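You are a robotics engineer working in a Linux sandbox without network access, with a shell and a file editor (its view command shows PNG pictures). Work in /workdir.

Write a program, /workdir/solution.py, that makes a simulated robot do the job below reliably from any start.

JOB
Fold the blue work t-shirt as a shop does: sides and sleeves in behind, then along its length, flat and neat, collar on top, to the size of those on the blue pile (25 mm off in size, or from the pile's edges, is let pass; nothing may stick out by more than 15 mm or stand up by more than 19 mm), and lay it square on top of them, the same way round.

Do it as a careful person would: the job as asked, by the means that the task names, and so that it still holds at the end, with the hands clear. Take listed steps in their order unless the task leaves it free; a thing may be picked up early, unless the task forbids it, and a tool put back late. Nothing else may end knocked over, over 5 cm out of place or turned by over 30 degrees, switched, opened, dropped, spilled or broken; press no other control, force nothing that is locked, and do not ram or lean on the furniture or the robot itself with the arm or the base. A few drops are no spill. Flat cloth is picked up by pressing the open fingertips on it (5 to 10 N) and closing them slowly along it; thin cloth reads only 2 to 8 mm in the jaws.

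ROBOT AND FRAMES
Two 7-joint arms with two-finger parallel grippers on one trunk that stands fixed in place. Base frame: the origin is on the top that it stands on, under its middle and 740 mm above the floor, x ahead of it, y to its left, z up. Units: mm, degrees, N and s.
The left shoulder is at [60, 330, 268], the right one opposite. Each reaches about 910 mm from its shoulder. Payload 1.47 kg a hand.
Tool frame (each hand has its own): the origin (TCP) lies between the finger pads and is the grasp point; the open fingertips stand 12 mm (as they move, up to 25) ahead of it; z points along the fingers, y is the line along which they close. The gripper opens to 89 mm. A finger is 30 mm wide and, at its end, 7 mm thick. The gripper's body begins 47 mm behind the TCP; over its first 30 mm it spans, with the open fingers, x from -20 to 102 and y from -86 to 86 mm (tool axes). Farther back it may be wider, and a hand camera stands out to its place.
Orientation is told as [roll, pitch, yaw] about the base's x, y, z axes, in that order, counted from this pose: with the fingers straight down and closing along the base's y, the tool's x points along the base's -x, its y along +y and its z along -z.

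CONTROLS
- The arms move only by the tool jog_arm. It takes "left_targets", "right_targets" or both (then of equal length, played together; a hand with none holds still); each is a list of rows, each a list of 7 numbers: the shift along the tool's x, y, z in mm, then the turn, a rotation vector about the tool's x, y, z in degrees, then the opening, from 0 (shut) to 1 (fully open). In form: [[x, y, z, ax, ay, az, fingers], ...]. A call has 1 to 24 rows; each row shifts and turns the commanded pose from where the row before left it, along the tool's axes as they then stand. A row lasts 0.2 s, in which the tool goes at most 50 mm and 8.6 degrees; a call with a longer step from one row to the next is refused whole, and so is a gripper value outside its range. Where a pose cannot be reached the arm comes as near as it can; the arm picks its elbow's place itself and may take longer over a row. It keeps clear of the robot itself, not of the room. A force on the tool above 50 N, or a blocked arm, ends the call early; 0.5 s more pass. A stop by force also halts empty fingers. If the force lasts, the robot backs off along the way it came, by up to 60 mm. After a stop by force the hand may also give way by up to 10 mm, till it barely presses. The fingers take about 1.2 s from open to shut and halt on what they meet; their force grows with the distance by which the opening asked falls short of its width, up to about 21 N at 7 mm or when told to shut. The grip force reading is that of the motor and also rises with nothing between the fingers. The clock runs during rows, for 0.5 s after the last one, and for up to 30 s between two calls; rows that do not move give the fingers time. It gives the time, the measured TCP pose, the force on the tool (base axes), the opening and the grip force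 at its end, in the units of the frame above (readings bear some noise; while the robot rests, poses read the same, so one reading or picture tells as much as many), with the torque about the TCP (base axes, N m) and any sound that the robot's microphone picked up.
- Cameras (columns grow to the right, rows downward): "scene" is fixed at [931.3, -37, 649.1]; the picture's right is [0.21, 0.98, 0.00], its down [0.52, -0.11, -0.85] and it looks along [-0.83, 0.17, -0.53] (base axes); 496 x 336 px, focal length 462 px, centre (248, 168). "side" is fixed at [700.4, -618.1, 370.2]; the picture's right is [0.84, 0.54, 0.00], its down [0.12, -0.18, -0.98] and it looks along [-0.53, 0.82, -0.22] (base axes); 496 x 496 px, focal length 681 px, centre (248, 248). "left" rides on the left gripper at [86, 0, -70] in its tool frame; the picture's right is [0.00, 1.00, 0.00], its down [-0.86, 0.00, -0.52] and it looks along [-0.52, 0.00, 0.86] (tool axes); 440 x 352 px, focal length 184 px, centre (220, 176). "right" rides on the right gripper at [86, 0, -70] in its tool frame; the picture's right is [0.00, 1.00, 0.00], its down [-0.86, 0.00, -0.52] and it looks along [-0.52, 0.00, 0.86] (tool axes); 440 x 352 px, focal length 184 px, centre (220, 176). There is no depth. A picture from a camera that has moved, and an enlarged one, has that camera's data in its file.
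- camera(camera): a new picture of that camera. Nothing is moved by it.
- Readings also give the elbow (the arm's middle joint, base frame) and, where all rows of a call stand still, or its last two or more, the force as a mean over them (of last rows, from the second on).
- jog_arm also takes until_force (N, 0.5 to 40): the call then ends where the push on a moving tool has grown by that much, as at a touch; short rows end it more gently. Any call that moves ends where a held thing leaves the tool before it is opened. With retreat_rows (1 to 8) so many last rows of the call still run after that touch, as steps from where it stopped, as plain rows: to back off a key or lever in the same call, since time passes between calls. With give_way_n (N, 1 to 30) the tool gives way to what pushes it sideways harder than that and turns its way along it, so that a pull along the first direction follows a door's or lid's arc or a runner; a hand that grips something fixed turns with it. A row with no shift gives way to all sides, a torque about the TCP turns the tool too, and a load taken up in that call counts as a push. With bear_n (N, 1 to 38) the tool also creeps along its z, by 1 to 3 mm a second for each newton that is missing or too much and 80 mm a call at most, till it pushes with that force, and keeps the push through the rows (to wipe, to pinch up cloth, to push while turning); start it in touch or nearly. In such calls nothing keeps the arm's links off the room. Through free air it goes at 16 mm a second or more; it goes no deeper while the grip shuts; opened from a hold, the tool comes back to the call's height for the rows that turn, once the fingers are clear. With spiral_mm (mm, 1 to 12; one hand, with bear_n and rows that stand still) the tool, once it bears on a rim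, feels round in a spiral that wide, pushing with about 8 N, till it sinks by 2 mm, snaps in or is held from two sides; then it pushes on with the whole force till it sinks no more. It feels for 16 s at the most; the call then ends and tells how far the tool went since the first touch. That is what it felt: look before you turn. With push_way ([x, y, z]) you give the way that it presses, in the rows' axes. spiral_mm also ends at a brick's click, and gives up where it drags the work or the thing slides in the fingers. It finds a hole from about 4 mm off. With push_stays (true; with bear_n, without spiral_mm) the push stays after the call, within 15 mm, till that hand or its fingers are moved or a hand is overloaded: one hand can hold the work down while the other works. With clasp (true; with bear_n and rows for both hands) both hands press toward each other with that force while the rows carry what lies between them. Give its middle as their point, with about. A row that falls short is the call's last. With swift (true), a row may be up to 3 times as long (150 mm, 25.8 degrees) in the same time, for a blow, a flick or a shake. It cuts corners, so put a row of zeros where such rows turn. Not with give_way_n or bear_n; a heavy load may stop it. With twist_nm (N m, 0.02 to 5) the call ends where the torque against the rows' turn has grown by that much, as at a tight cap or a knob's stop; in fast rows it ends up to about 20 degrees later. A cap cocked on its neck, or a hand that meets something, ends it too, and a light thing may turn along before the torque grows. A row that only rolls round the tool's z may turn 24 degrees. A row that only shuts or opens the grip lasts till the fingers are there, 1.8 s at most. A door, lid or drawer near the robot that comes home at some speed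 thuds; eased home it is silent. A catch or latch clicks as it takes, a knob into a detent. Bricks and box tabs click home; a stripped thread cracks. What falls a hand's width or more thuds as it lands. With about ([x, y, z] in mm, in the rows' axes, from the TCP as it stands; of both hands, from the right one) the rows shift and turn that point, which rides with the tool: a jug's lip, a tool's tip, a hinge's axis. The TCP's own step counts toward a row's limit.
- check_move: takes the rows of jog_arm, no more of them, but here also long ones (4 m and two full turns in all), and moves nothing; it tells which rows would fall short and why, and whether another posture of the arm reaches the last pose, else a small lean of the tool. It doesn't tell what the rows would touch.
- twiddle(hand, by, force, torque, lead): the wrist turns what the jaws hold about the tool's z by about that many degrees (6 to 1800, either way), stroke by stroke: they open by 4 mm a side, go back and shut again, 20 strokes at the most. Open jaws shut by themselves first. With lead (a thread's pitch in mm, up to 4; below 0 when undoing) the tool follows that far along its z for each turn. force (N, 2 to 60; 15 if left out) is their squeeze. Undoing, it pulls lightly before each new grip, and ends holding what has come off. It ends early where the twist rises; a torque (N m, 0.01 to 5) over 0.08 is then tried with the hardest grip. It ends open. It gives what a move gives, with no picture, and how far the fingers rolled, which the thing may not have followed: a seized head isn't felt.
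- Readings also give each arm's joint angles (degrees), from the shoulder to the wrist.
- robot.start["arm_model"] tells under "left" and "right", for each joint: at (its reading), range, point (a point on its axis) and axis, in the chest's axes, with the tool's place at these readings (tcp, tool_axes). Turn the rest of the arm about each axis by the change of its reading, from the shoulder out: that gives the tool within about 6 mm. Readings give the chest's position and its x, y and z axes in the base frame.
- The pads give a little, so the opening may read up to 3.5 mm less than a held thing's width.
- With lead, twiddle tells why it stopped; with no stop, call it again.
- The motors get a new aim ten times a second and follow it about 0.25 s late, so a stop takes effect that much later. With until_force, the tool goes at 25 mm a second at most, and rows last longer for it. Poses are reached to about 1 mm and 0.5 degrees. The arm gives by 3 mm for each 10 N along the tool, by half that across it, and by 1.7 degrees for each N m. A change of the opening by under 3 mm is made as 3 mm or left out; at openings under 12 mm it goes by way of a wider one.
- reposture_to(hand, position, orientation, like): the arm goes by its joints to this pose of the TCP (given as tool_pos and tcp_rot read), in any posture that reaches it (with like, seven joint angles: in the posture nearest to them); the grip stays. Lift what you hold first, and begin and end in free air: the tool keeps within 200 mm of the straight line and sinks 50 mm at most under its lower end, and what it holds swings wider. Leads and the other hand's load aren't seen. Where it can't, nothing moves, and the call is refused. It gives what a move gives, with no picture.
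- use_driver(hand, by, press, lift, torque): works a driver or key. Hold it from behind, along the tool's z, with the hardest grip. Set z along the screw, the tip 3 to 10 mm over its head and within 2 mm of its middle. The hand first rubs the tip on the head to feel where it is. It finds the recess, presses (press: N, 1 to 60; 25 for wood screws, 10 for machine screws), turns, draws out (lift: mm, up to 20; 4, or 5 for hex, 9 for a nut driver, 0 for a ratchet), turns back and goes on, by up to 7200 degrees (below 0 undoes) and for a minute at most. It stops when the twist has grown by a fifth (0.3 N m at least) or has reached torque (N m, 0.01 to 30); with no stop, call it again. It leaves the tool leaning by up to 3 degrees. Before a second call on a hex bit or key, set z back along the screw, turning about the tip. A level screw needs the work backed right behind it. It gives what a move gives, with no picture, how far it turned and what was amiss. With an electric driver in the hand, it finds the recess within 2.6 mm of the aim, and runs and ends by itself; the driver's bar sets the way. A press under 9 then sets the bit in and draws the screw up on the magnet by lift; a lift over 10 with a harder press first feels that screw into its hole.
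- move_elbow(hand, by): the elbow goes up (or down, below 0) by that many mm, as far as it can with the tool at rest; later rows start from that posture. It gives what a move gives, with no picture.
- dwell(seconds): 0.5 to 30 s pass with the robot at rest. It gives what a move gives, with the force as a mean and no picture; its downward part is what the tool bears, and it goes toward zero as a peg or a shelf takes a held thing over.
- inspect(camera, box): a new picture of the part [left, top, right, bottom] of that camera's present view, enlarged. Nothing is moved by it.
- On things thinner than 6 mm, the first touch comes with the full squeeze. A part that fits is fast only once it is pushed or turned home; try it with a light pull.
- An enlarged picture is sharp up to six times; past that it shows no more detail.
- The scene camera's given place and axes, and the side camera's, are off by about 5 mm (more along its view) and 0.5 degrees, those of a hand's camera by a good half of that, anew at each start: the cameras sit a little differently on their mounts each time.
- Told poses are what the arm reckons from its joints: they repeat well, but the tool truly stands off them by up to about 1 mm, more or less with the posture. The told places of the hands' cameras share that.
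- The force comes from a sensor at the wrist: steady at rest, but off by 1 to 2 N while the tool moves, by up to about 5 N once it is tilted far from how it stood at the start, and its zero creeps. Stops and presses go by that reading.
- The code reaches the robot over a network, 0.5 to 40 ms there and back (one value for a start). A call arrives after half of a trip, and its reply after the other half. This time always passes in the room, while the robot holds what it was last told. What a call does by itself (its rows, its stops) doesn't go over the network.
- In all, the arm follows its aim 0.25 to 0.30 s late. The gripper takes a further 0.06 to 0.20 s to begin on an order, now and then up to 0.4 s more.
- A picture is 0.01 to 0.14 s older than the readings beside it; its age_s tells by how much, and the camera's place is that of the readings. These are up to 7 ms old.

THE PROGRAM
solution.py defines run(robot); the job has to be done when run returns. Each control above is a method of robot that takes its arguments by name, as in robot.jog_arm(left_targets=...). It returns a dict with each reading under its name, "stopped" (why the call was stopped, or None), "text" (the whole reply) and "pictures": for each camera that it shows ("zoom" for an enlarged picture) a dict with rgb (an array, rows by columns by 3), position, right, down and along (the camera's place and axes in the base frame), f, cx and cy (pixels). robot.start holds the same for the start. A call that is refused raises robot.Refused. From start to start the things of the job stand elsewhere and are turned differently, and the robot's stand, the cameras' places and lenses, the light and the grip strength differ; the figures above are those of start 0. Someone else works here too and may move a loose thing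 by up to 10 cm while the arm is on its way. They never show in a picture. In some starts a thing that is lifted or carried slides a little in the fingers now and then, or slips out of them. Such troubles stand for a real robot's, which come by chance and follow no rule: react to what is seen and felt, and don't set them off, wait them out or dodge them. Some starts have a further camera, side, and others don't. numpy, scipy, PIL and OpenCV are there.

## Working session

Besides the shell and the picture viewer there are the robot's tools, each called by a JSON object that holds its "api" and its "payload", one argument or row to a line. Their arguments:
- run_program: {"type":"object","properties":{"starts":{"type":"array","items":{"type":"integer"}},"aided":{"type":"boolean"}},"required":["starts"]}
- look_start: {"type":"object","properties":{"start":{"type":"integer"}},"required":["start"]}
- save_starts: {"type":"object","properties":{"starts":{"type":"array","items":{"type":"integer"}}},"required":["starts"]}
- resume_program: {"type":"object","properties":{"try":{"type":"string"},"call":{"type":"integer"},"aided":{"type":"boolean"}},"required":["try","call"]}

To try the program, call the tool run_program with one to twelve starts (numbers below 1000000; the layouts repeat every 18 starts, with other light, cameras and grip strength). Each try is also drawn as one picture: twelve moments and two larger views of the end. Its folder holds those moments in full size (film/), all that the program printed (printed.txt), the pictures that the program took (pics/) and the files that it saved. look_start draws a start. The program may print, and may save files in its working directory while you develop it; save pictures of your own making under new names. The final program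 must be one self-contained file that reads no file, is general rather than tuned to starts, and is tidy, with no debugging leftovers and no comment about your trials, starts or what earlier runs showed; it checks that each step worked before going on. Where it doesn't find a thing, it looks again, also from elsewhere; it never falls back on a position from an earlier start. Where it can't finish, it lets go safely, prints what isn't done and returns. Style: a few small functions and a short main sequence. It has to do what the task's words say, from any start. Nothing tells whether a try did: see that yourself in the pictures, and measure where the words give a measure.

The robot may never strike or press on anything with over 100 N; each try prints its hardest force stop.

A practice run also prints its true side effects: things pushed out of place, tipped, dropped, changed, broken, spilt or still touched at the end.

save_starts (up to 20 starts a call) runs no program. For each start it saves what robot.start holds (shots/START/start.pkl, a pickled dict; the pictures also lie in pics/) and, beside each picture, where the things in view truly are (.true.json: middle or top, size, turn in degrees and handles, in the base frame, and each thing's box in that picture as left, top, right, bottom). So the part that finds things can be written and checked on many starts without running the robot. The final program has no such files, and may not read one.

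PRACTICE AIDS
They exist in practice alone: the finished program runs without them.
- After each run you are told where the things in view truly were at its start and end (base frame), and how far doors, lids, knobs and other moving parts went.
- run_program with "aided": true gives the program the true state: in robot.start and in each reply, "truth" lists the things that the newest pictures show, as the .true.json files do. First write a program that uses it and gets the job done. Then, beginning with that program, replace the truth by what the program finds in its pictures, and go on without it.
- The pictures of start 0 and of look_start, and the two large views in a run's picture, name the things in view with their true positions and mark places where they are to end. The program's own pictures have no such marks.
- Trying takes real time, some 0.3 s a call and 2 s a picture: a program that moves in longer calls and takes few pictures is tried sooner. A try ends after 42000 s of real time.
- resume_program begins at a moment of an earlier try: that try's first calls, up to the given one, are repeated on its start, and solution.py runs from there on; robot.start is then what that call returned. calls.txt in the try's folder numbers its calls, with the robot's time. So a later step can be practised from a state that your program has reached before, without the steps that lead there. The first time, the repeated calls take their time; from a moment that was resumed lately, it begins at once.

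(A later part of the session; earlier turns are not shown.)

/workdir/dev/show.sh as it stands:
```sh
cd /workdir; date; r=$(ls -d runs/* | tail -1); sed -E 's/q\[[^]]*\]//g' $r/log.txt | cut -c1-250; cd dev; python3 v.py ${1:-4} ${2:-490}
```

```bash
/workdir/dev/show.sh 4 490
```

```text
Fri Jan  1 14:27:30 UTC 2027
{'s': 220, 'rh': 3, 'il': 68, 'ir': 70, 'll': -20, 'lr': 12, 'jaws': 0.6, 'force': 8, 'n': 5, 'dten': 2, 'dten2': 5, 'swl': 25, 'swr': 22, 'drag': [30, -100], 'y1': -72, 'leans': (15, 58), 'inr': 4, 'inl': 0, 'phi': 0, 'top': 332, 'extra': 12, 'kink'
1 D pinch t96.0 r2 |l [630, -47, 305] F[0.8, -0.5, -1.1] w26.8  |r [223, -52, 109] F[0.1, -0.2, -0.3] w26.0  
2 D pinch t97.5 r3 |l [376, -175, 111] F[-0.8, 0.4, -0.2] w26.8  |r [223, -52, 110] F[-0.0, -0.3, -0.3] w26.0  
3 D pinch t99.9 r20 |l [278, -174, 8] F[-0.8, -0.1, 1.2] w53.6  |r [242, -52, 8] F[0.4, -0.1, -0.2] w53.2  
4 D pinch t104.4 r98 |l [277, -175, 8] F[-1.6, 0.8, 9.5] w8.0  |r [244, -52, 6] F[-0.8, -0.8, 8.9] w6.8  
5 D drag t105.6 r120 |l [312, -272, 8] F[-1.0, 2.1, 6.5] w7.6  |r [272, -153, 7] F[-0.1, 0.8, 3.2] w6.4  
   pic scene [[-21, -163, 2], [30, -305, 2], [435, -56, 11], [468, -177, 1], [564, -78, 2]] top 37.0 open 0.46
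7 D regrip t106.8 r141 |l [312, -272, 9] F[-1.3, 1.8, 6.3] w7.6  |r [271, -153, 7] F[0.1, 0.4, 3.6] w23.2  
8 D regrip t108.5 r169 |l [312, -272, 9] F[-1.4, 1.8, 6.1] w7.6  |r [273, -156, 16] F[-0.6, 0.1, 2.1] w23.6  
   pic right [[-21, -163, 2], [30, -305, 2], [435, -56, 11], [469, -177, 1], [564, -78, 2]] top 37.0 open 0.46
10 D regrip t109.9 r193 |l [312, -272, 9] F[-1.3, 1.8, 6.1] w7.6  |r [274, -156, 16] F[-0.3, -0.1, 2.4] w6.8  
11 D regrip t112.0 r228 |l [312, -272, 10] F[-0.4, 0.4, 0.4] w22.4  |r [274, -156, 16] F[-0.3, -0.1, 2.5] w6.8  
12 D regrip t113.5 r254 |l [313, -276, 8] F[1.3, 0.6, 11.0] w22.8  |r [274, -156, 16] F[-0.1, -0.3, 2.4] w6.8  
13 D regrip t115.1 r281 |l [313, -276, 8] F[0.2, 0.8, 10.7] w7.2  |r [274, -156, 16] F[-0.4, -0.1, 2.2] w6.8  
14 D lift t118.0 r327 |l [527, -151, 396] F[-0.1, -0.6, -1.0] w6.4  |r [399, -131, 398] F[0.1, 0.1, -2.2] w6.4  
   pic scene [[387, -135, 68], [524, -144, 91], [428, -110, 161], [404, -144, 159], [496, -107, 75]] top 422.0 open 0.07
   pic side [[387, -136, 68], [524, -142, 91], [428, -110, 161], [404, -144, 159], [496, -107, 75]] top 422.0 open 0.07
phi 13.0 [[489, 483, 503, 542, 585], [622, 602, 598, 606, 615]]
17 D over t121.2 r370 |l [789, 77, 403] F[0.1, -0.6, -1.6] w6.4  |r [664, 63, 374] F[-0.1, -0.1, -2.4] w6.4  
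   pic scene [[740, 71, 51], [823, 68, 99], [743, 115, 152], [717, 69, 142], [805, 94, 80]] top 433.0 open 0.08
   pic side [[740, 74, 51], [823, 68, 99], [743, 115, 152], [717, 71, 142], [806, 96, 80]] top 433.0 open 0.08
20 D drape t124.3 r420 |l [833, -266, 58] F[0.3, 0.7, 1.3] w6.8  |r [702, -250, 62] F[0.0, 1.7, 3.0] w6.8  
21 D off t127.1 r469 |l [833, -266, 57] F[-0.1, -0.6, -0.1] w26.8  |r [703, -250, 63] F[0.2, -0.5, -1.3] w26.4  
22 D off t129.1 r488 |l [810, -299, 146] F[-0.1, -0.5, -0.7] w26.8  |r [678, -285, 145] F[0.2, -0.1, -1.8] w26.8  
23 D off t131.1 r490 |l [763, -119, 305] F[0.6, -0.6, -1.0] w88.8  |r [401, -330, 200] F[0.1, 0.1, -1.0] w88.8  
   pic left [[725, 40, 53], [835, 6, 43], [753, -22, 70], [713, -28, 50], [806, 45, 41]] top 94.0 open 0.26
25 D off t132.5 r491 |l [694, -190, 174] F[0.8, -0.4, -0.8] w88.8  |r [400, -330, 201] F[-0.0, -0.3, -1.0] w88.8  
   pic left [[725, 40, 53], [835, 6, 43], [753, -22, 70], [713, -28, 50], [806, 45, 41]] top 94.0 open 0.26
27 D off t134.4 r493 |l [833, -190, 176] F[0.6, -0.9, -0.9] w88.8  |r [400, -330, 200] F[0.0, 0.0, -1.1] w88.8  
   pic left [[725, 40, 53], [835, 6, 43], [753, -22, 70], [713, -28, 50], [806, 45, 41]] top 94.0 open 0.26
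29 D off t136.4 r494 |l [834, -70, 174] F[0.7, -0.7, -0.9] w88.8  |r [400, -330, 201] F[0.3, -0.1, -1.0] w88.8  
   pic left [[725, 40, 53], [835, 6, 43], [753, -22, 70], [713, -28, 50], [806, 45, 41]] top 94.0 open 0.26
31 D off t138.4 r496 |l [694, -69, 174] F[0.8, -0.8, -1.2] w88.8  |r [400, -330, 200] F[-0.1, -0.2, -1.1] w88.8  
   pic left [[725, 40, 53], [835, 6, 43], [753, -22, 70], [713, -28, 50], [806, 45, 41]] top 94.0 open 0.26
```

View /workdir/dev/o.png

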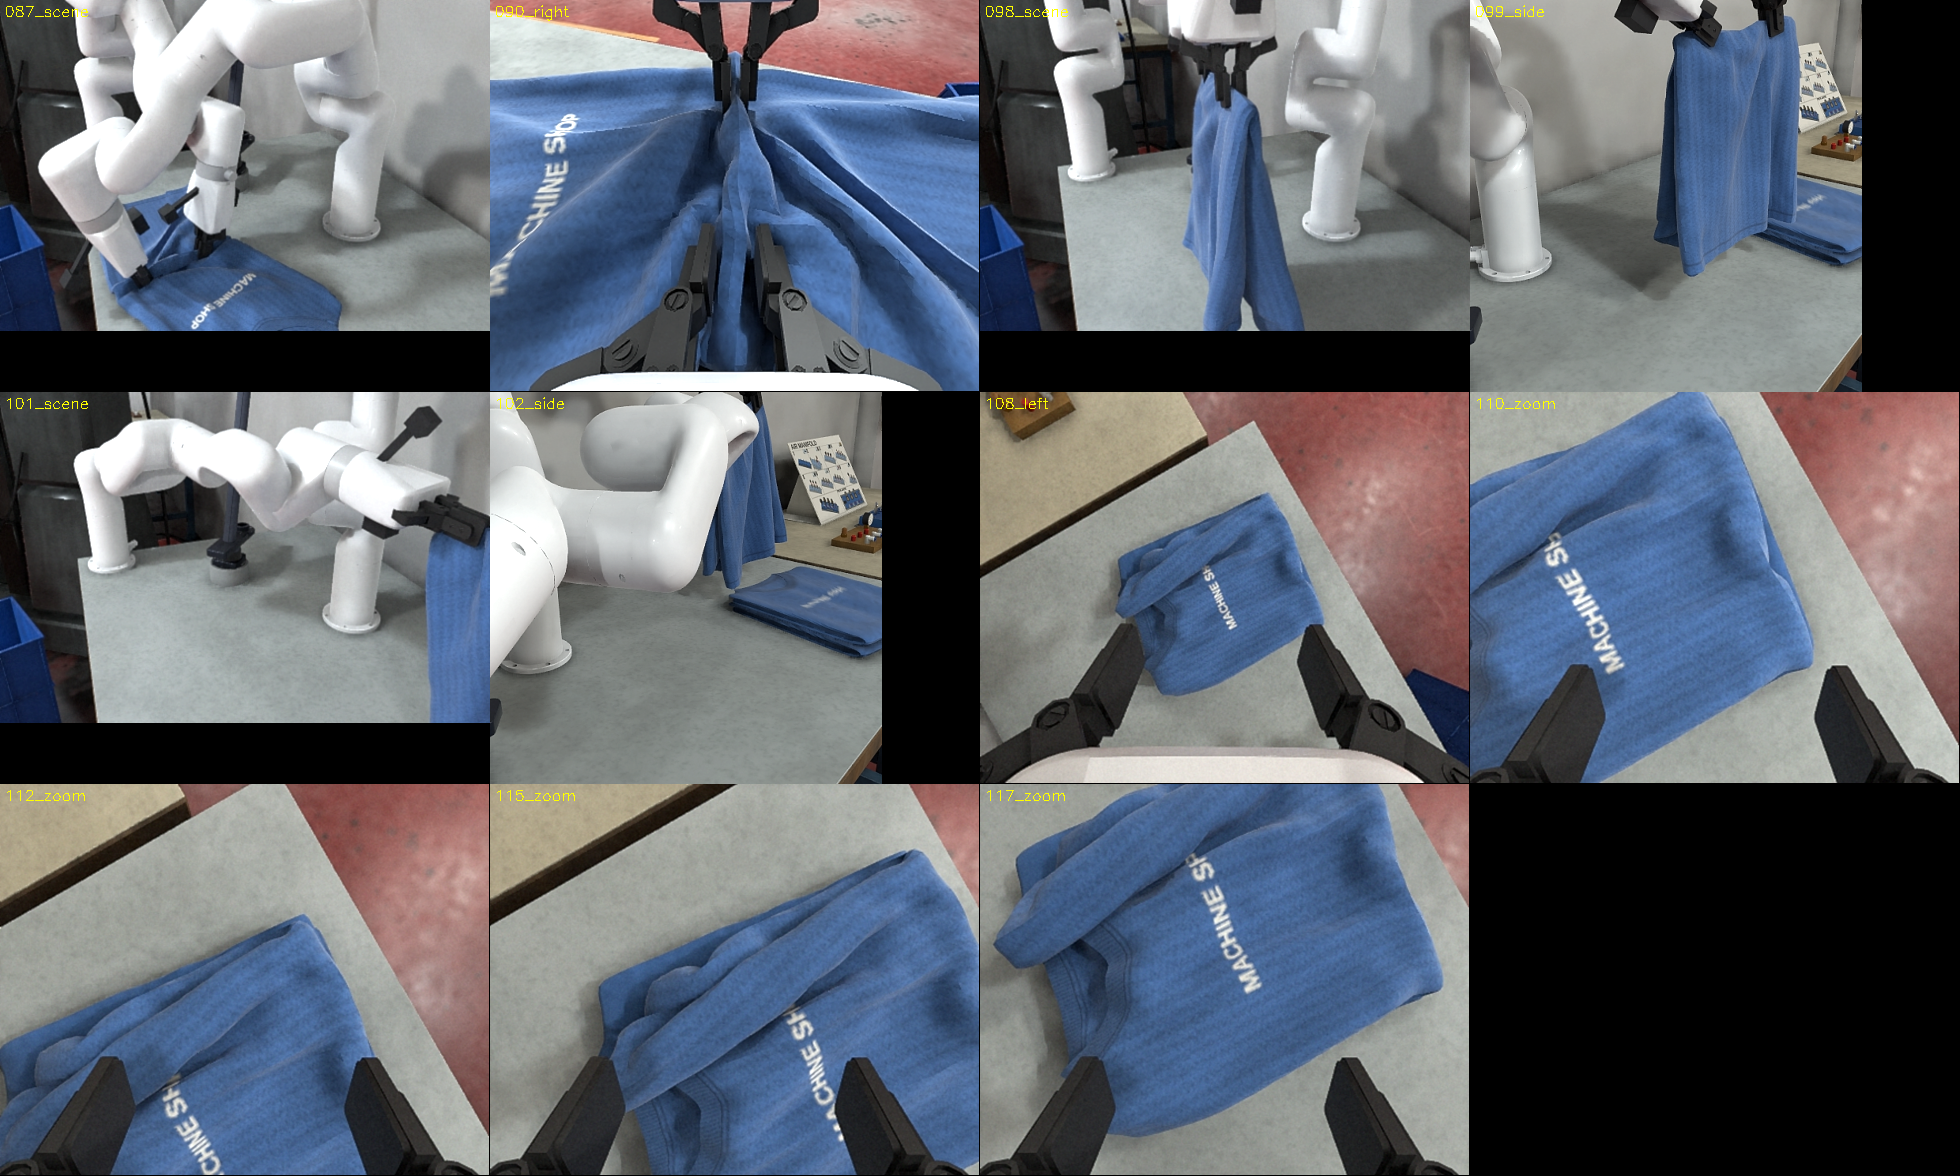

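```bash
cd /workdir; ls; ls dev dev/src runs; wc -l dev/src/*.py; cat dev/src/core.py
```

```text
dev
pics
runs
shots
solution.py
start0
dev:
e1.py
e2.py
fake.py
fitctl.py
keys.py
lib.py
m_left.png
m_right.png
m_scene.png
mk.sh
mont.py
o.png
o1.png
o2.png
scan.py
show.sh
src
t1.py
t2.py
v.py

dev/src:
core.py
dev.py
exp1.py
expD.py
probe.py
var.py

runs:
002_start2
003_start2
004_start2
005_start2
005_start7
005_start8
005_start9
006_start9
007_start0
007_start1
007_start13
007_start2
007_start3
007_start7
007_start8
007_start9
008_start9
009_start13
010_start13
010_start2
010_start5
010_start6
010_start9
011_start1
011_start11
011_start13
011_start14
011_start15
011_start2
011_start3
011_start4
011_start5
011_start7
011_start8
011_start9
012_start2
013_start7
014_start7
015_start7
016_start7
  157 dev/src/core.py
   62 dev/src/dev.py
  164 dev/src/exp1.py
   58 dev/src/expD.py
   31 dev/src/probe.py
    4 dev/src/var.py
  476 total
"""Folds the blue t-shirt as a shop does and lays it on the blue pile.

All places are in bench coordinates: u along the bench, v toward the wall, z up from its top.
"""
import cv2
import numpy as np
from scipy import ndimage
from scipy.spatial.transform import Rotation

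HANDS = ('left', 'right')
BENCH = Rotation.from_euler('z', 45, degrees=True).as_matrix()   # the bench's axes in the base frame
DOWN = np.diag([-1., 1., -1.])
BASE = {'left': np.array([276., 191.]), 'right': np.array([-191., -276.])}
TIP = 25          # how far the shut fingertips stand ahead of the TCP
JAWS = 0.4        # opening for a pinch


class Trouble(Exception):
    """A step did not work."""


# ---------------------------------------------------------------- geometry

def unit(degrees):
    return np.array([np.cos(np.radians(degrees)), np.sin(np.radians(degrees))])


def heading(way):
    return np.degrees(np.arctan2(way[1], way[0]))


def wrap(degrees):
    return (degrees + 180) % 360 - 180


def facing(yaw, lean=(0, 0)):
    """Tool axes: fingers down with the camera toward yaw, then leant by so many degrees toward u and v."""
    tilt = Rotation.from_rotvec([lean[1], -lean[0], 0], degrees=True)
    return (tilt * Rotation.from_euler('z', yaw + 180, degrees=True)).as_matrix() @ DOWN


def tips_at(place, height, axes, opening=0.):
    """The pose that has the fingertips at a place and height."""
    return np.array([*place, height], float) - TIP * axes[:, 2], axes, opening


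# ---------------------------------------------------------------- the arms

class Chain:
    """One arm's kinematics."""

    def __init__(self, start, hand):
        model, chest = start['arm_model'][hand], np.array(start['chest position'])
        self.at = np.array(model['at'])
        self.points = (model['point'] + chest) @ BENCH
        self.axes = np.array(model['axis']) @ BENCH
        self.tcp = (model['tcp'] + chest) @ BENCH
        self.tool = BENCH.T @ np.array(model['tool_axes']).T

    def forward(self, angles):
        """The tool's position and axes, and each joint's point and axis."""
        turn, shift, points, axes = np.eye(3), np.zeros(3), [], []
        for point, axis, angle in zip(self.points, self.axes, np.radians(angles - self.at)):
            points.append(turn @ point + shift)
            axes.append(turn @ axis)
            turn = turn @ cv2.Rodrigues(axis * angle)[0]
            shift = points[-1] - turn @ point
        return turn @ self.tcp + shift, turn @ self.tool, np.array(points), np.array(axes)

    def solve(self, position, tool, angles):
        """Joint angles for a pose, with the third joint left as given."""
        angles, free = np.array(angles, float), np.arange(7) != 2
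        for _ in range(80):
            at, turn, points, axes = self.forward(angles)
            error = np.r_[(position - at) / 250, cv2.Rodrigues(tool @ turn.T)[0].ravel()]
            jacobian = np.vstack([np.cross(axes, at - points).T / 250, axes.T]) * free
            change = np.degrees(jacobian.T @ np.linalg.solve(jacobian @ jacobian.T + 0.002 * np.eye(6), error))
            angles += change / max(1, np.abs(change).max() / 15)
            if np.abs(change).max() < 0.05:
                break
        return angles


class Arms:
    """The robot's controls in bench coordinates. A pose is (position, axes, opening); None keeps a part."""

    def __init__(self, robot):
        self.robot = robot
        self.state = robot.start
        self.opening = {hand: 1. for hand in HANDS}
        self.chain = {hand: Chain(robot.start, hand) for hand in HANDS}

    def call(self, control, **arguments):
        reply = getattr(self.robot, control)(**arguments)
        if 'left_tool_pos' in reply:
            self.state = reply
        return reply

    def pose(self, hand):
        turn = Rotation.from_euler('xyz', self.state[hand + '_tcp_rot'], degrees=True).as_matrix()
        return BENCH.T @ self.state[hand + '_tool_pos'], BENCH.T @ turn @ DOWN, self.opening[hand]

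    def tips(self, hand):
        position, axes, _ = self.pose(hand)
        return position + TIP * axes[:, 2]

    def width(self, hand):
        return self.state[hand + '_gripper_width']

    def rows(self, rows, **options):
        """Plays rows for one hand or both; tells why they were stopped, if they were."""
        for first in range(0, len(next(iter(rows.values()))), 24):
            part = {hand: np.array(r[first:first + 24], float).tolist() for hand, r in rows.items()}
            reply = self.call('jog_arm', **{hand + '_targets': r for hand, r in part.items()}, **options)
            self.opening.update({hand: r[-1][6] for hand, r in part.items()})
            if reply['stopped']:
                return reply['stopped']
        return None

    def move(self, step=48, **ways):
        """Takes the hands through their lists of poses together, in straight lines."""
        now = {hand: self.pose(hand) for hand in ways}
        rows = {hand: [] for hand in ways}
        for goals in zip(*ways.values()):
            legs, count = {}, 1
            for hand, goal in zip(ways, goals):
                goal = [old if new is None else new for old, new in zip(now[hand], goal)]
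                turn = Rotation.from_matrix(now[hand][1].T @ goal[1]).as_rotvec(degrees=True)
                legs[hand] = now[hand], goal[0] - now[hand][0], turn, goal[2]
                count = max(count, np.linalg.norm(legs[hand][1]) / step, np.linalg.norm(turn) / 8.4)
                now[hand] = goal
            count = int(np.ceil(count))
            for hand, ((_, axes, opening), shift, turn, final) in legs.items():
                for k in range(count):
                    axes_k = axes @ Rotation.from_rotvec(turn * k / count, degrees=True).as_matrix()
                    rows[hand].append([*(axes_k.T @ shift / count), *(turn / count),
                                       np.interp(k + 1, [0, count], [opening, final])])
        return self.rows(rows)

    def reposture(self, hand, pose, swivel=0):
        """Goes to a pose by the joints, ending with the elbow up and the wrist unwound."""
        position, axes = pose[:2]
        bearing = heading(position[:2] - BASE[hand])
        side = -1 if hand == 'left' else 1
        roll = wrap(bearing - heading(axes[:, 1]) - 90)
        like = self.chain[hand].solve(position, axes, [side * (bearing + 45) - swivel, 0, swivel, 110, 0, 60, side * roll])
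        self.call('reposture_to', hand=hand, position=(BENCH @ position).tolist(), like=like.tolist(),
                  orientation=Rotation.from_matrix(BENCH @ axes @ DOWN).as_euler('xyz', degrees=True).tolist())

    def raise_elbow(self, hand):
        self.call('move_elbow', hand=hand, by=400)

    def picture(self, camera):
        picture = dict(self.call('camera', camera=camera)['pictures'][camera])
        for key in ('position', 'right', 'down', 'along'):
            picture[key] = BENCH.T @ picture[key]
        return picture
```

```bash
cd /workdir/dev; cat src/exp1.py; cat src/var.py; cat mk.sh
```

```text
# ---------------------------------------------------------------- experiment
import time as _time
LOG=[]
def UV(p): return (BENCH.T@np.array([*p[:3]] if len(p)>2 else [*p,0],float))
def heapmap(t):
    ref=np.array([[306,-102],[327,81],[339,0],[133,-120],[102,93],[444,310]],float)
    cur=np.array([c[:2] for c in t['own_corners']]+[t['neck'][:2],t['corners'][0][:2]])
    A=ref-ref.mean(0); B=cur-cur.mean(0)
    th=np.arctan2((A[:,0]*B[:,1]-A[:,1]*B[:,0]).sum(),(A*B).sum())
    M=np.array([[np.cos(th),-np.sin(th)],[np.sin(th),np.cos(th)]])
    return (lambda p:UV(M@(np.array(p,float)-ref.mean(0))+cur.mean(0))[:2]),np.degrees(th)
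def work(rep):
    w=[x for x in rep.get('truth') or [] if 'work' in x['name']]
    return w[0] if w else None
def top(rep):
    w=[x for x in rep.get('truth') or [] if 'folded' in x['name'] and x['centre'][2]>20]
    return w[0] if w else None
class Dev(Arms):
    tag=''
    def __init__(s,robot): super().__init__(robot); s.t0=_time.time(); s.n=0; s.work=work(robot.start); s.top=top(robot.start); s.real=type(robot).__name__!='Fake'; s.fresh=True
    def mark(s,t):
        s.tag=t
        if not s.real: s.robot.tag=t
    def call(s,control,**kw):
        try: r=super().call(control,**kw)
        except s.robot.Refused as e:
            s.log('REFUSED',control,str(e)[:300]); raise
        s.n+=1
        if work(r): s.work=work(r)
        if top(r): s.top=top(r)
        if control in('camera','inspect'):
            w=work(r)
            s.log('   pic',kw['camera'],*( [[UV(c).round().astype(int).tolist() for c in w['own_corners']+[w['neck']]],'top',w['top_z'],'open',w['lies_open']] if w else []))
        else:
            l=s.state
            s.log(f"{s.n} {s.tag} t{l['time']} r{_time.time()-s.t0:.0f}",*[f"|{h[0]} {s.tips(h).round().astype(int).tolist()} F{UV(l[h+'_wrist_force']).round(1).tolist()} w{l[h+'_gripper_width']} q{np.round(l[h+'_joint angles']).astype(int).tolist()}" for h in HANDS], r.get('stopped') or '')
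        return r
    def reposture(s,h,pose,swivel=0):
        try: super().reposture(h,pose,swivel)
        except s.robot.Refused: s.move(**{h:[(*pose[:2],None)]})
    def log(s,*a):
        if s.real:
            with open('log.txt','a') as f: print(*a,file=f)
DRY=False
def Z(z,place): return max(z,85) if DRY and 0<place[0]<600 and -340<place[1]<80 else z
def pinch(a,spots,above=70,height=6):
    """spots: hand -> (place, axes)"""
    a.move(**{h:[tips_at(p,max(above,Z(height,p)+20),R,JAWS),tips_at(p,Z(height,p),R,JAWS)] for h,(p,R) in spots.items()})
    rows={h:[[0,0,0,0,0,0,g] for g in (JAWS,JAWS*2/3,JAWS/3,0)] for h in spots}
    a.rows(rows,**({} if DRY else {'bear_n':7}))
def release(a,hands,up=70,opening=.3,out=(0,0)):
    a.move(**{h:[(None,None,opening)] for h in hands})
    a.move(**{h:[(a.pose(h)[0]-35*a.pose(h)[1][:,2],None,None),(a.pose(h)[0]-35*a.pose(h)[1][:,2]+[*out,up],None,None)] for h in hands})
def view(place,height,yaw,opening=1.):
    R=facing(yaw,31*unit(yaw))
    return np.array([*place,height])-R@[86,0,-70],R,opening
def pair(right,way,span,height,axes,rise=0):
    left=np.array(right)+span*unit(way)
    return {'left':tips_at(left,Z(height+rise,left),axes[0]),'right':tips_at(right,Z(height,right),axes[1])}
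def carry(a,stations,**kw):
    return a.move(**{h:[s[h] for s in stations] for h in HANDS},**kw)
def stepA(a,V):
    M,th=heapmap(a.work); a.mark('A')
    tip=M(np.array([138,-125])+22*np.array([.93,.37])+24*np.array([-.37,.93])); hem=M([308,-75])
    a.reposture('left',view((790,-90),450,-29)); a.picture('left')
    a.reposture('right',view((280,-170),520,10)); a.picture('right')
    a.mark('A tip')
    a.reposture('right',tips_at((80,-450),275,facing(0)))
    a.reposture('left',tips_at(tip+[20,0],150,facing(-10+th)),V['sw0'])
    pinch(a,{'left':(tip,facing(-10+th))})
    a.mark('A hem')
    a.move(left=[tips_at(tip+[20,20],100,facing(-25+th)),tips_at((tip[0]+200,min(tip[1]+40,-110)),200,facing(-75,(0,10)))],right=[(None,None,None),tips_at((80,-350),175,facing(55+th),JAWS)])
    a.picture('right')
    pinch(a,{'right':(hem,facing(55+th))})
    a.mark('A out')
    S=V['span']
    ax=lambda lean,yl=-66,yr=0,inw=0:(facing(yl,(0,-lean)),facing(yr,(-inw,-lean)))
    carry(a,[{'left':tips_at((400,-240),355,facing(-77,(0,-15))),'right':tips_at((80,-320),275,facing(15,(0,-15)))},pair((40,-455),0,S-110,430,ax(35,-70,-20))])
    a.reposture('left',pair((40,-455),0,S,430,ax(35,-66,-20))['left'],V['sw1'])
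    a.picture('scene'); a.mark('A in')
    carry(a,[pair((25,-405),3,S,175,ax(15,-62,-25,10)),pair((0,-280),11,S,65,ax(0,-52,0,12)),pair((-30,-170),16,S,35,ax(0,-35,10,12)),
             pair((-72,-64),18,S-10,12,(facing(-15,(-14,0)),facing(0,(-5,0))))])
    a.picture('scene')
def stepB(a,V):
    a.mark('B right')
    release(a,['right'])
    a.reposture('right',view((200,-200),430,10)); a.picture('right')
    w=a.work; c=UV(w['own_corners'][0])[:2]; neck=UV(w['neck'])[:2]
    if DRY or not a.real: c=np.array([-82.,-42]); neck=c+641*unit(7)-232*unit(97)
    ang=heading(neck-c)+np.degrees(np.arctan2(232,641)); e,n=unit(ang),unit(ang+90); a.log('axis',ang,np.linalg.norm(neck-c))
    pr=c+20*e-V['hemflap']*n
    a.reposture('right',tips_at(pr+[15,0],100,facing(ang,-8*e)))
    pinch(a,{'right':(pr,facing(ang,-6*e))},above=50)
    a.picture('right'); a.mark('B left')
    release(a,['left'],up=30,out=(50,-20))
    a.reposture('left',view((630,-120),430,-40)); a.picture('left'); a.picture('scene')
    if a.real and not DRY: neck=UV(a.work['neck'])[:2]
    pl=neck-28*e+138*n
    a.reposture('left',tips_at(pl,110,facing(ang)),V['sw2'])
    pinch(a,{'left':(pl,facing(ang))},above=90)
    a.picture('left'); a.mark('B fold')
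    span=np.linalg.norm(pl-pr); T=V['tension']; H=V['lift']; L=V['lean']
    e,n=unit(15),unit(105); end=np.array([-78.,-62]); ax=lambda l,yr=15,i=10,il=0:(facing(15,-l*n-il*e),facing(yr,-i*e))
    carry(a,[pair(pr+[25,-25],ang+1,span+T/2,60,(facing(ang),facing(ang,-10*e))),pair((5,-295),14,span+T,H,ax(0))])
    a.picture('scene'); a.picture('side')
    carry(a,[pair((-25,-215),15,span+T,150,ax(0)),pair(end-45*n+[4,0],15,span+T,25,ax(L,10,7,6)),pair(end,15,span,5,ax(L,8,5,8))])
    a.picture('scene')
    release(a,HANDS,up=30)
    return end,span
def survey(a):
    a.reposture('left',view((650,-60),430,-33)); a.reposture('right',view((190,-200),430,10)); a.picture('left'); a.picture('right'); a.picture('scene')
def stepC(a,V,end,span):
    a.mark('C look'); e,n=unit(15),unit(105)
    survey(a)
    pr=end-262*n; pl=end+span*e-(272-V['lean']*.3)*n; way=heading(pl-pr)
    a.mark('C pinch')
    a.reposture('right',tips_at(pr+[15,0],100,facing(15,-10*e)))
    a.reposture('left',tips_at(pl,110,facing(15)),V['sw3'])
    pinch(a,{'left':(pl,facing(15)),'right':(pr,facing(15,-7*e))},above=90)
    a.picture('left'); a.picture('right'); a.mark('C fold')
    T=V['tension']; H=V['lift']; L=V['lean']; ax=lambda l:(facing(15,l*n),facing(15,l*n-10*e))
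    carry(a,[pair(pr+50*n+[8,0],way,span+T/2,60,ax(0)),pair(pr+V['back']*n,way,span+T,H,ax(0))])
    a.picture('scene'); a.picture('side')
    carry(a,[pair(pr+40*n+[5,0],way,span+T,25,ax(L)),pair(pr+[3,0],way,span,5,ax(L))])
    a.picture('scene')
    release(a,HANDS,up=30)
    return pr,span,way
def reach(point,height):
    d=point-BASE['right']; lim=np.interp(height,[50,150,250,410],[898,912,920,912])
    return point-max(0,np.linalg.norm(d)-lim)*unit(heading(d))
def stepD(a,V,pr2,span,way):
    a.mark('D look'); e,n=unit(way),unit(way+90)
    survey(a)
    t=a.top; pc=UV(t['centre'])[:2]; rot=t['yaw']-45
    mid=pr2+(span+28+24-352)*e
    spin=V['spin']
    pl=mid+14*n; pr=mid+250*n; S=236
    a.mark('D pinch')
    a.reposture('right',tips_at(pr+[-20,0],110,facing(-75+spin)),V['swr'])
    a.reposture('left',tips_at(pl+[100,0],110,facing(-75)),V['swl'])
    pinch(a,{'left':(pl,facing(-75)),'right':(pr,facing(-75+spin))},above=90)
    a.picture('left'); a.picture('right'); a.mark('D lift')
    def st(r,way,z,tl,tr,S=S+V['dten'],tow=None):
        r=np.array(r,float); l=r+S*unit(way)
        return {'left':tips_at(l,z,facing(way,tl*unit(way))),'right':tips_at(r,z,facing(way+spin,tr*unit(way if tow is None else tow)))}
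    x,y=unit(rot),unit(rot+90)
    fin=pc-S/2*x-(174-8)*y
    def over(d,z,tl,tr):
        r=reach(fin+d*y,z); b=heading(r-BASE['right'])
        return st(r,rot,z,tl,tr,tow=b)
    carry(a,[st(pr+[10,-20],-72,110,0,0),st(pr+[60,-90],-55,260,5,5,tow=0),st((340,-110),-25,410,10,25,tow=0)])
    a.picture('scene'); a.picture('side'); a.mark('D over')
    carry(a,[st((480,-20),-8,420,15,50,tow=15),over(350,415,25,80)])
    a.picture('scene'); a.picture('side'); a.picture('right'); a.mark('D drape')
    carry(a,[over(290,355,25,77),over(190,245,25,70),over(95,140,28,64),over(25,65,32,58),over(0,50,35,57)],step=V['dstep'])
    a.picture('scene'); a.picture('left'); a.picture('right'); a.mark('D off')
    release(a,HANDS)
    a.move(left=[view(pc,430,-30)],right=[tips_at((400,-330),200,facing(spin,(40,0)),.5)]); a.picture('left'); a.picture('side'); a.picture('scene')
V0=dict(sw0=20,sw1=0,sw2=0,sw3=0,span=535,tension=18,lift=245,lean=20,back=225,spin=0,dten=8,dstep=48,hemflap=94,swl=0,swr=0)
VAR={}
def run(robot):
    a=Dev(robot); key=tuple(int(c) for c in a.work['centre'][:2]); V={**V0,**VAR.get(key,{})}; a.log(key,V)
    stepA(a,V); end,span=stepB(a,V); stepD(a,V,*stepC(a,V,end,span))
DRY=False; V0.update(sw1=30,sw2=25,sw3=25)
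VAR={KEY[1]:dict(lean=0,tension=10),KEY[2]:{},KEY[3]:dict(tension=25,spin=90),KEY[5]:dict(lean=0,tension=25,spin=90,dstep=25),
 KEY[7]:dict(tension=10,spin=90,dstep=25),KEY[8]:dict(lean=0,dstep=25,back=200),KEY[9]:dict(spin=90,lift=270),KEY[11]:dict(lean=0,spin=90,back=250,lift=270),
 KEY[13]:dict(tension=30),KEY[14]:dict(dstep=25,back=200),KEY[15]:dict(lean=0,tension=5,spin=90)}
#!/bin/bash
cd /workdir/dev; cat "$@" > ../solution.py; python3 -m py_compile ../solution.py && wc -l ../solution.py; rm -rf ../__pycache__
```

```bash
cd /workdir/dev; cat src/dev.py; cat src/expD.py
```

```text
# ---------------------------------------------------------------- experiment
import time as _time
LOG=[]
def UV(p): return (BENCH.T@np.array([*p[:3]] if len(p)>2 else [*p,0],float))
def heapmap(t):
    ref=np.array([[306,-102],[327,81],[339,0],[133,-120],[102,93],[444,310]],float)
    cur=np.array([c[:2] for c in t['own_corners']]+[t['neck'][:2],t['corners'][0][:2]])
    A=ref-ref.mean(0); B=cur-cur.mean(0)
    th=np.arctan2((A[:,0]*B[:,1]-A[:,1]*B[:,0]).sum(),(A*B).sum())
    M=np.array([[np.cos(th),-np.sin(th)],[np.sin(th),np.cos(th)]])
    return (lambda p:UV(M@(np.array(p,float)-ref.mean(0))+cur.mean(0))[:2]),np.degrees(th)
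def work(rep):
    w=[x for x in rep.get('truth') or [] if 'work' in x['name']]
    return w[0] if w else None
def top(rep):
    w=[x for x in rep.get('truth') or [] if 'folded' in x['name'] and x['centre'][2]>20]
    return w[0] if w else None
class Dev(Arms):
    tag=''
    def __init__(s,robot): super().__init__(robot); s.t0=_time.time(); s.n=0; s.work=work(robot.start); s.top=top(robot.start); s.real=type(robot).__name__!='Fake'; s.opening={h:(0. if s.width(h)<11 else min(1,s.width(h)/88.9)) for h in HANDS}
    def mark(s,t):
        s.tag=t
        if not s.real: s.robot.tag=t
    def call(s,control,**kw):
        try: r=super().call(control,**kw)
        except s.robot.Refused as e:
            s.log('REFUSED',control,str(e)[:300]); raise
        s.n+=1
        if work(r): s.work=work(r)
        if top(r): s.top=top(r)
        if control in('camera','inspect'):
            w=work(r)
            s.log('   pic',kw['camera'],*( [[UV(c).round().astype(int).tolist() for c in w['own_corners']+[w['neck']]],'top',w['top_z'],'open',w['lies_open']] if w else []))
        else:
            l=s.state
            s.log(f"{s.n} {s.tag} t{l['time']} r{_time.time()-s.t0:.0f}",*[f"|{h[0]} {s.tips(h).round().astype(int).tolist()} F{UV(l[h+'_wrist_force']).round(1).tolist()} w{l[h+'_gripper_width']} q{np.round(l[h+'_joint angles']).astype(int).tolist()}" for h in HANDS], r.get('stopped') or '')
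        return r
    def reposture(s,h,pose,swivel=0):
        try: super().reposture(h,pose,swivel)
        except s.robot.Refused: s.move(**{h:[(*pose[:2],None)]})
    def log(s,*a):
        if s.real:
            with open('log.txt','a') as f: print(*a,file=f)
DRY=False
def Z(z,place): return max(z,85) if DRY and 0<place[0]<600 and -340<place[1]<80 else z
def pinch(a,spots,above=70,height=6):
    """spots: hand -> (place, axes)"""
    a.move(**{h:[tips_at(p,max(above,Z(height,p)+20),R,JAWS),tips_at(p,Z(height,p),R,JAWS)] for h,(p,R) in spots.items()})
    rows={h:[[0,0,0,0,0,0,g] for g in (JAWS,JAWS*2/3,JAWS/3,0)] for h in spots}
    a.rows(rows,**({} if DRY else {'bear_n':7}))
def release(a,hands,up=70,opening=.3,out=(0,0)):
    a.move(**{h:[(None,None,opening)] for h in hands})
    a.move(**{h:[(a.pose(h)[0]-35*a.pose(h)[1][:,2],None,None),(a.pose(h)[0]-35*a.pose(h)[1][:,2]+[*out,up],None,None)] for h in hands})
def view(place,height,yaw,opening=1.):
    R=facing(yaw,31*unit(yaw))
    return np.array([*place,height])-R@[86,0,-70],R,opening
def pair(right,way,span,height,axes,rise=0):
    left=np.array(right)+span*unit(way)
    return {'left':tips_at(left,Z(height+rise,left),axes[0]),'right':tips_at(right,Z(height,right),axes[1])}
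def carry(a,stations,**kw):
    return a.move(**{h:[s[h] for s in stations] for h in HANDS},**kw)
def wrist(hand,pose):
    z=pose[1][:,2]; D=pose[0]-269*z-[*BASE[hand],268]; al=D@z
    return np.hypot(al,np.linalg.norm(D-al*z)-76)
def pinch2(a,spots,jaws,force,above=90,n=4):
    a.move(**{h:[tips_at(p,above,R,jaws),tips_at(p,8,R,jaws)] for h,(p,R) in spots.items()})
    a.rows({h:[[0,0,0,0,0,0,g] for g in np.linspace(jaws,0,n+1)] for h in spots},bear_n=force)
def hold(right,height,way,span,leans,tilt=0,roll=0,kink=0):
    R=Rotation.from_euler('ZYX',[way,-tilt,roll],degrees=True).as_matrix()
    r=np.array([*right,height]); l=r+span*R[:,0]
    K=Rotation.from_euler('z',kink,degrees=True).as_matrix()
    return {'left':tips_at(l[:2],l[2],R@facing(0,(leans[0],0))),'right':tips_at(r[:2],r[2],K@R@facing(0,(leans[1],0)))}
def stepD(a,V):
    way=15.5; e,n=unit(way),unit(way+90); pc,rot=np.array([785.,-112]),-6
    pl=V['s']*e+(-309.5+V['il'])*n; pr=V['s']*e+(-45-V['ir'])*n; S=np.linalg.norm(pl-pr); y0=way-90
    a.mark('D pinch')
    Rl=facing(y0,V['ll']*unit(y0)); Rr=facing(y0,V['lr']*unit(y0))
    a.reposture('right',tips_at(pr+[-20,0],110,Rr),V['swr'])
    a.reposture('left',tips_at(pl+[100,0],110,Rl),V['swl'])
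    pinch2(a,{'left':(pl,Rl),'right':(pr,Rr)},V['jaws'],V['force'],n=V['n'])
    a.mark('D drag'); S+=V['dten']
    r=pr+V['drag']; y1=V['y1']; LL,LR=V['leans']
    carry(a,[hold(r,9,y1,S,(V['ll'],V['lr']))])
    a.mark('D regrip'); a.picture('scene')
    a.move(right=[(None,None,.26)])
    a.move(right=[(*hold(r+V['inr']*unit(y1),V['rh']+15*np.sin(np.radians(LR)),y1,S,(LL,LR))['right'][:2],None)])
    a.picture('right')
    a.move(right=[(None,None,0)])
    a.move(left=[(None,None,.26)])
    a.move(left=[(*hold(r+V['inl']*unit(y1),V['rh']+15*np.sin(np.radians(LL)),y1,S,(LL,LR))['left'][:2],None)])
    a.move(left=[(None,None,0)])
    S+=V['inl']-V['inr']+V['dten2']; r=r+V['inr']*unit(y1)
    a.mark('D lift')
    L=(LL,LR)
    carry(a,[hold(r+[20,0],130,y1+8,S,L),hold(r+[70,0],270,y1+28,S,L),hold((400,-130),400,-10,S,L)])
    a.picture('scene'); a.picture('side'); a.mark('D over')
    x,y=unit(rot),unit(rot+90); fin=pc-(135-V['ir']-V['inr']+V['bias'])*x-(174-26)*y
    def peel(d,phi,alpha=90,extra=0,kink=0,roll=0,back=0):
        m=unit(rot+90+phi); c,s=np.cos(np.radians(alpha)),np.sin(np.radians(alpha))
        line=x+np.sin(np.radians(phi))*(1-c)*m; tilt=np.degrees(np.arcsin(np.sin(np.radians(phi))*s))
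        return hold(fin+d*(1-c)*m-back*y,56+d*s,heading(line),S,(LL,LR+extra),tilt,roll,kink)
    path=lambda P:[peel(V['top']-S/2*np.sin(np.radians(P)),P,90,V['extra'],V['kink']),peel(240,P*.9,85,V['extra']*.7,V['kink']*.7),peel(160,P*.7,80,V['extra']*.5),peel(70,P*.4,75,V['extra']*.5),peel(0,0,90,V['extra']*.4,roll=V['roll'])]
    P=next((p for p in np.arange(V['phi'],25,.5) if max(wrist('right',q['right']) for q in path(p)[:-1])<625),25)
    top,*rest=path(P); a.log('phi',P,[[round(wrist(h,q[h])) for q in path(P)] for h in HANDS])
    if not a.real: print('phi',P,[[round(wrist(h,q[h])) for q in path(P)] for h in HANDS])
    carry(a,[hold((520,-20),405,0,S,L),top])
    a.picture('scene'); a.picture('side'); a.mark('D drape')
    carry(a,rest,step=V['dstep'])
    a.mark('D off')
    a.move(**{h:[(None,None,.3)] for h in HANDS})
    a.move(**{h:[(a.pose(h)[0]+[*(-25*y),12],None,None),(a.pose(h)[0]+[*(-35*y-20*x),90],None,None)] for h in HANDS})
    a.move(left=[view(pc+[0,-20],430,-30)],right=[tips_at((400,-330),200,facing(0,(40,0)),1)]); a.picture('left')
    heights(a,pc,rot)
def heights(a,pc,rot):
    for d in ((-70,-90),(70,-90),(70,30),(-70,30)):
        a.move(left=[view(pc+d,300,-30)]); a.call('inspect',camera='left',box=[60,30,380,286])
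V=dict(s=220,rh=3,il=68,ir=70,ll=-20,lr=12,jaws=.6,force=8,n=5,dten=2,dten2=5,swl=25,swr=22,drag=[30,-100],y1=-72,leans=(15,58),inr=4,inl=0,phi=0,top=332,extra=12,kink=10,bias=6,roll=0,dstep=48)
def run(robot):
    a=Dev(robot); a.log(V); stepD(a,V)
```

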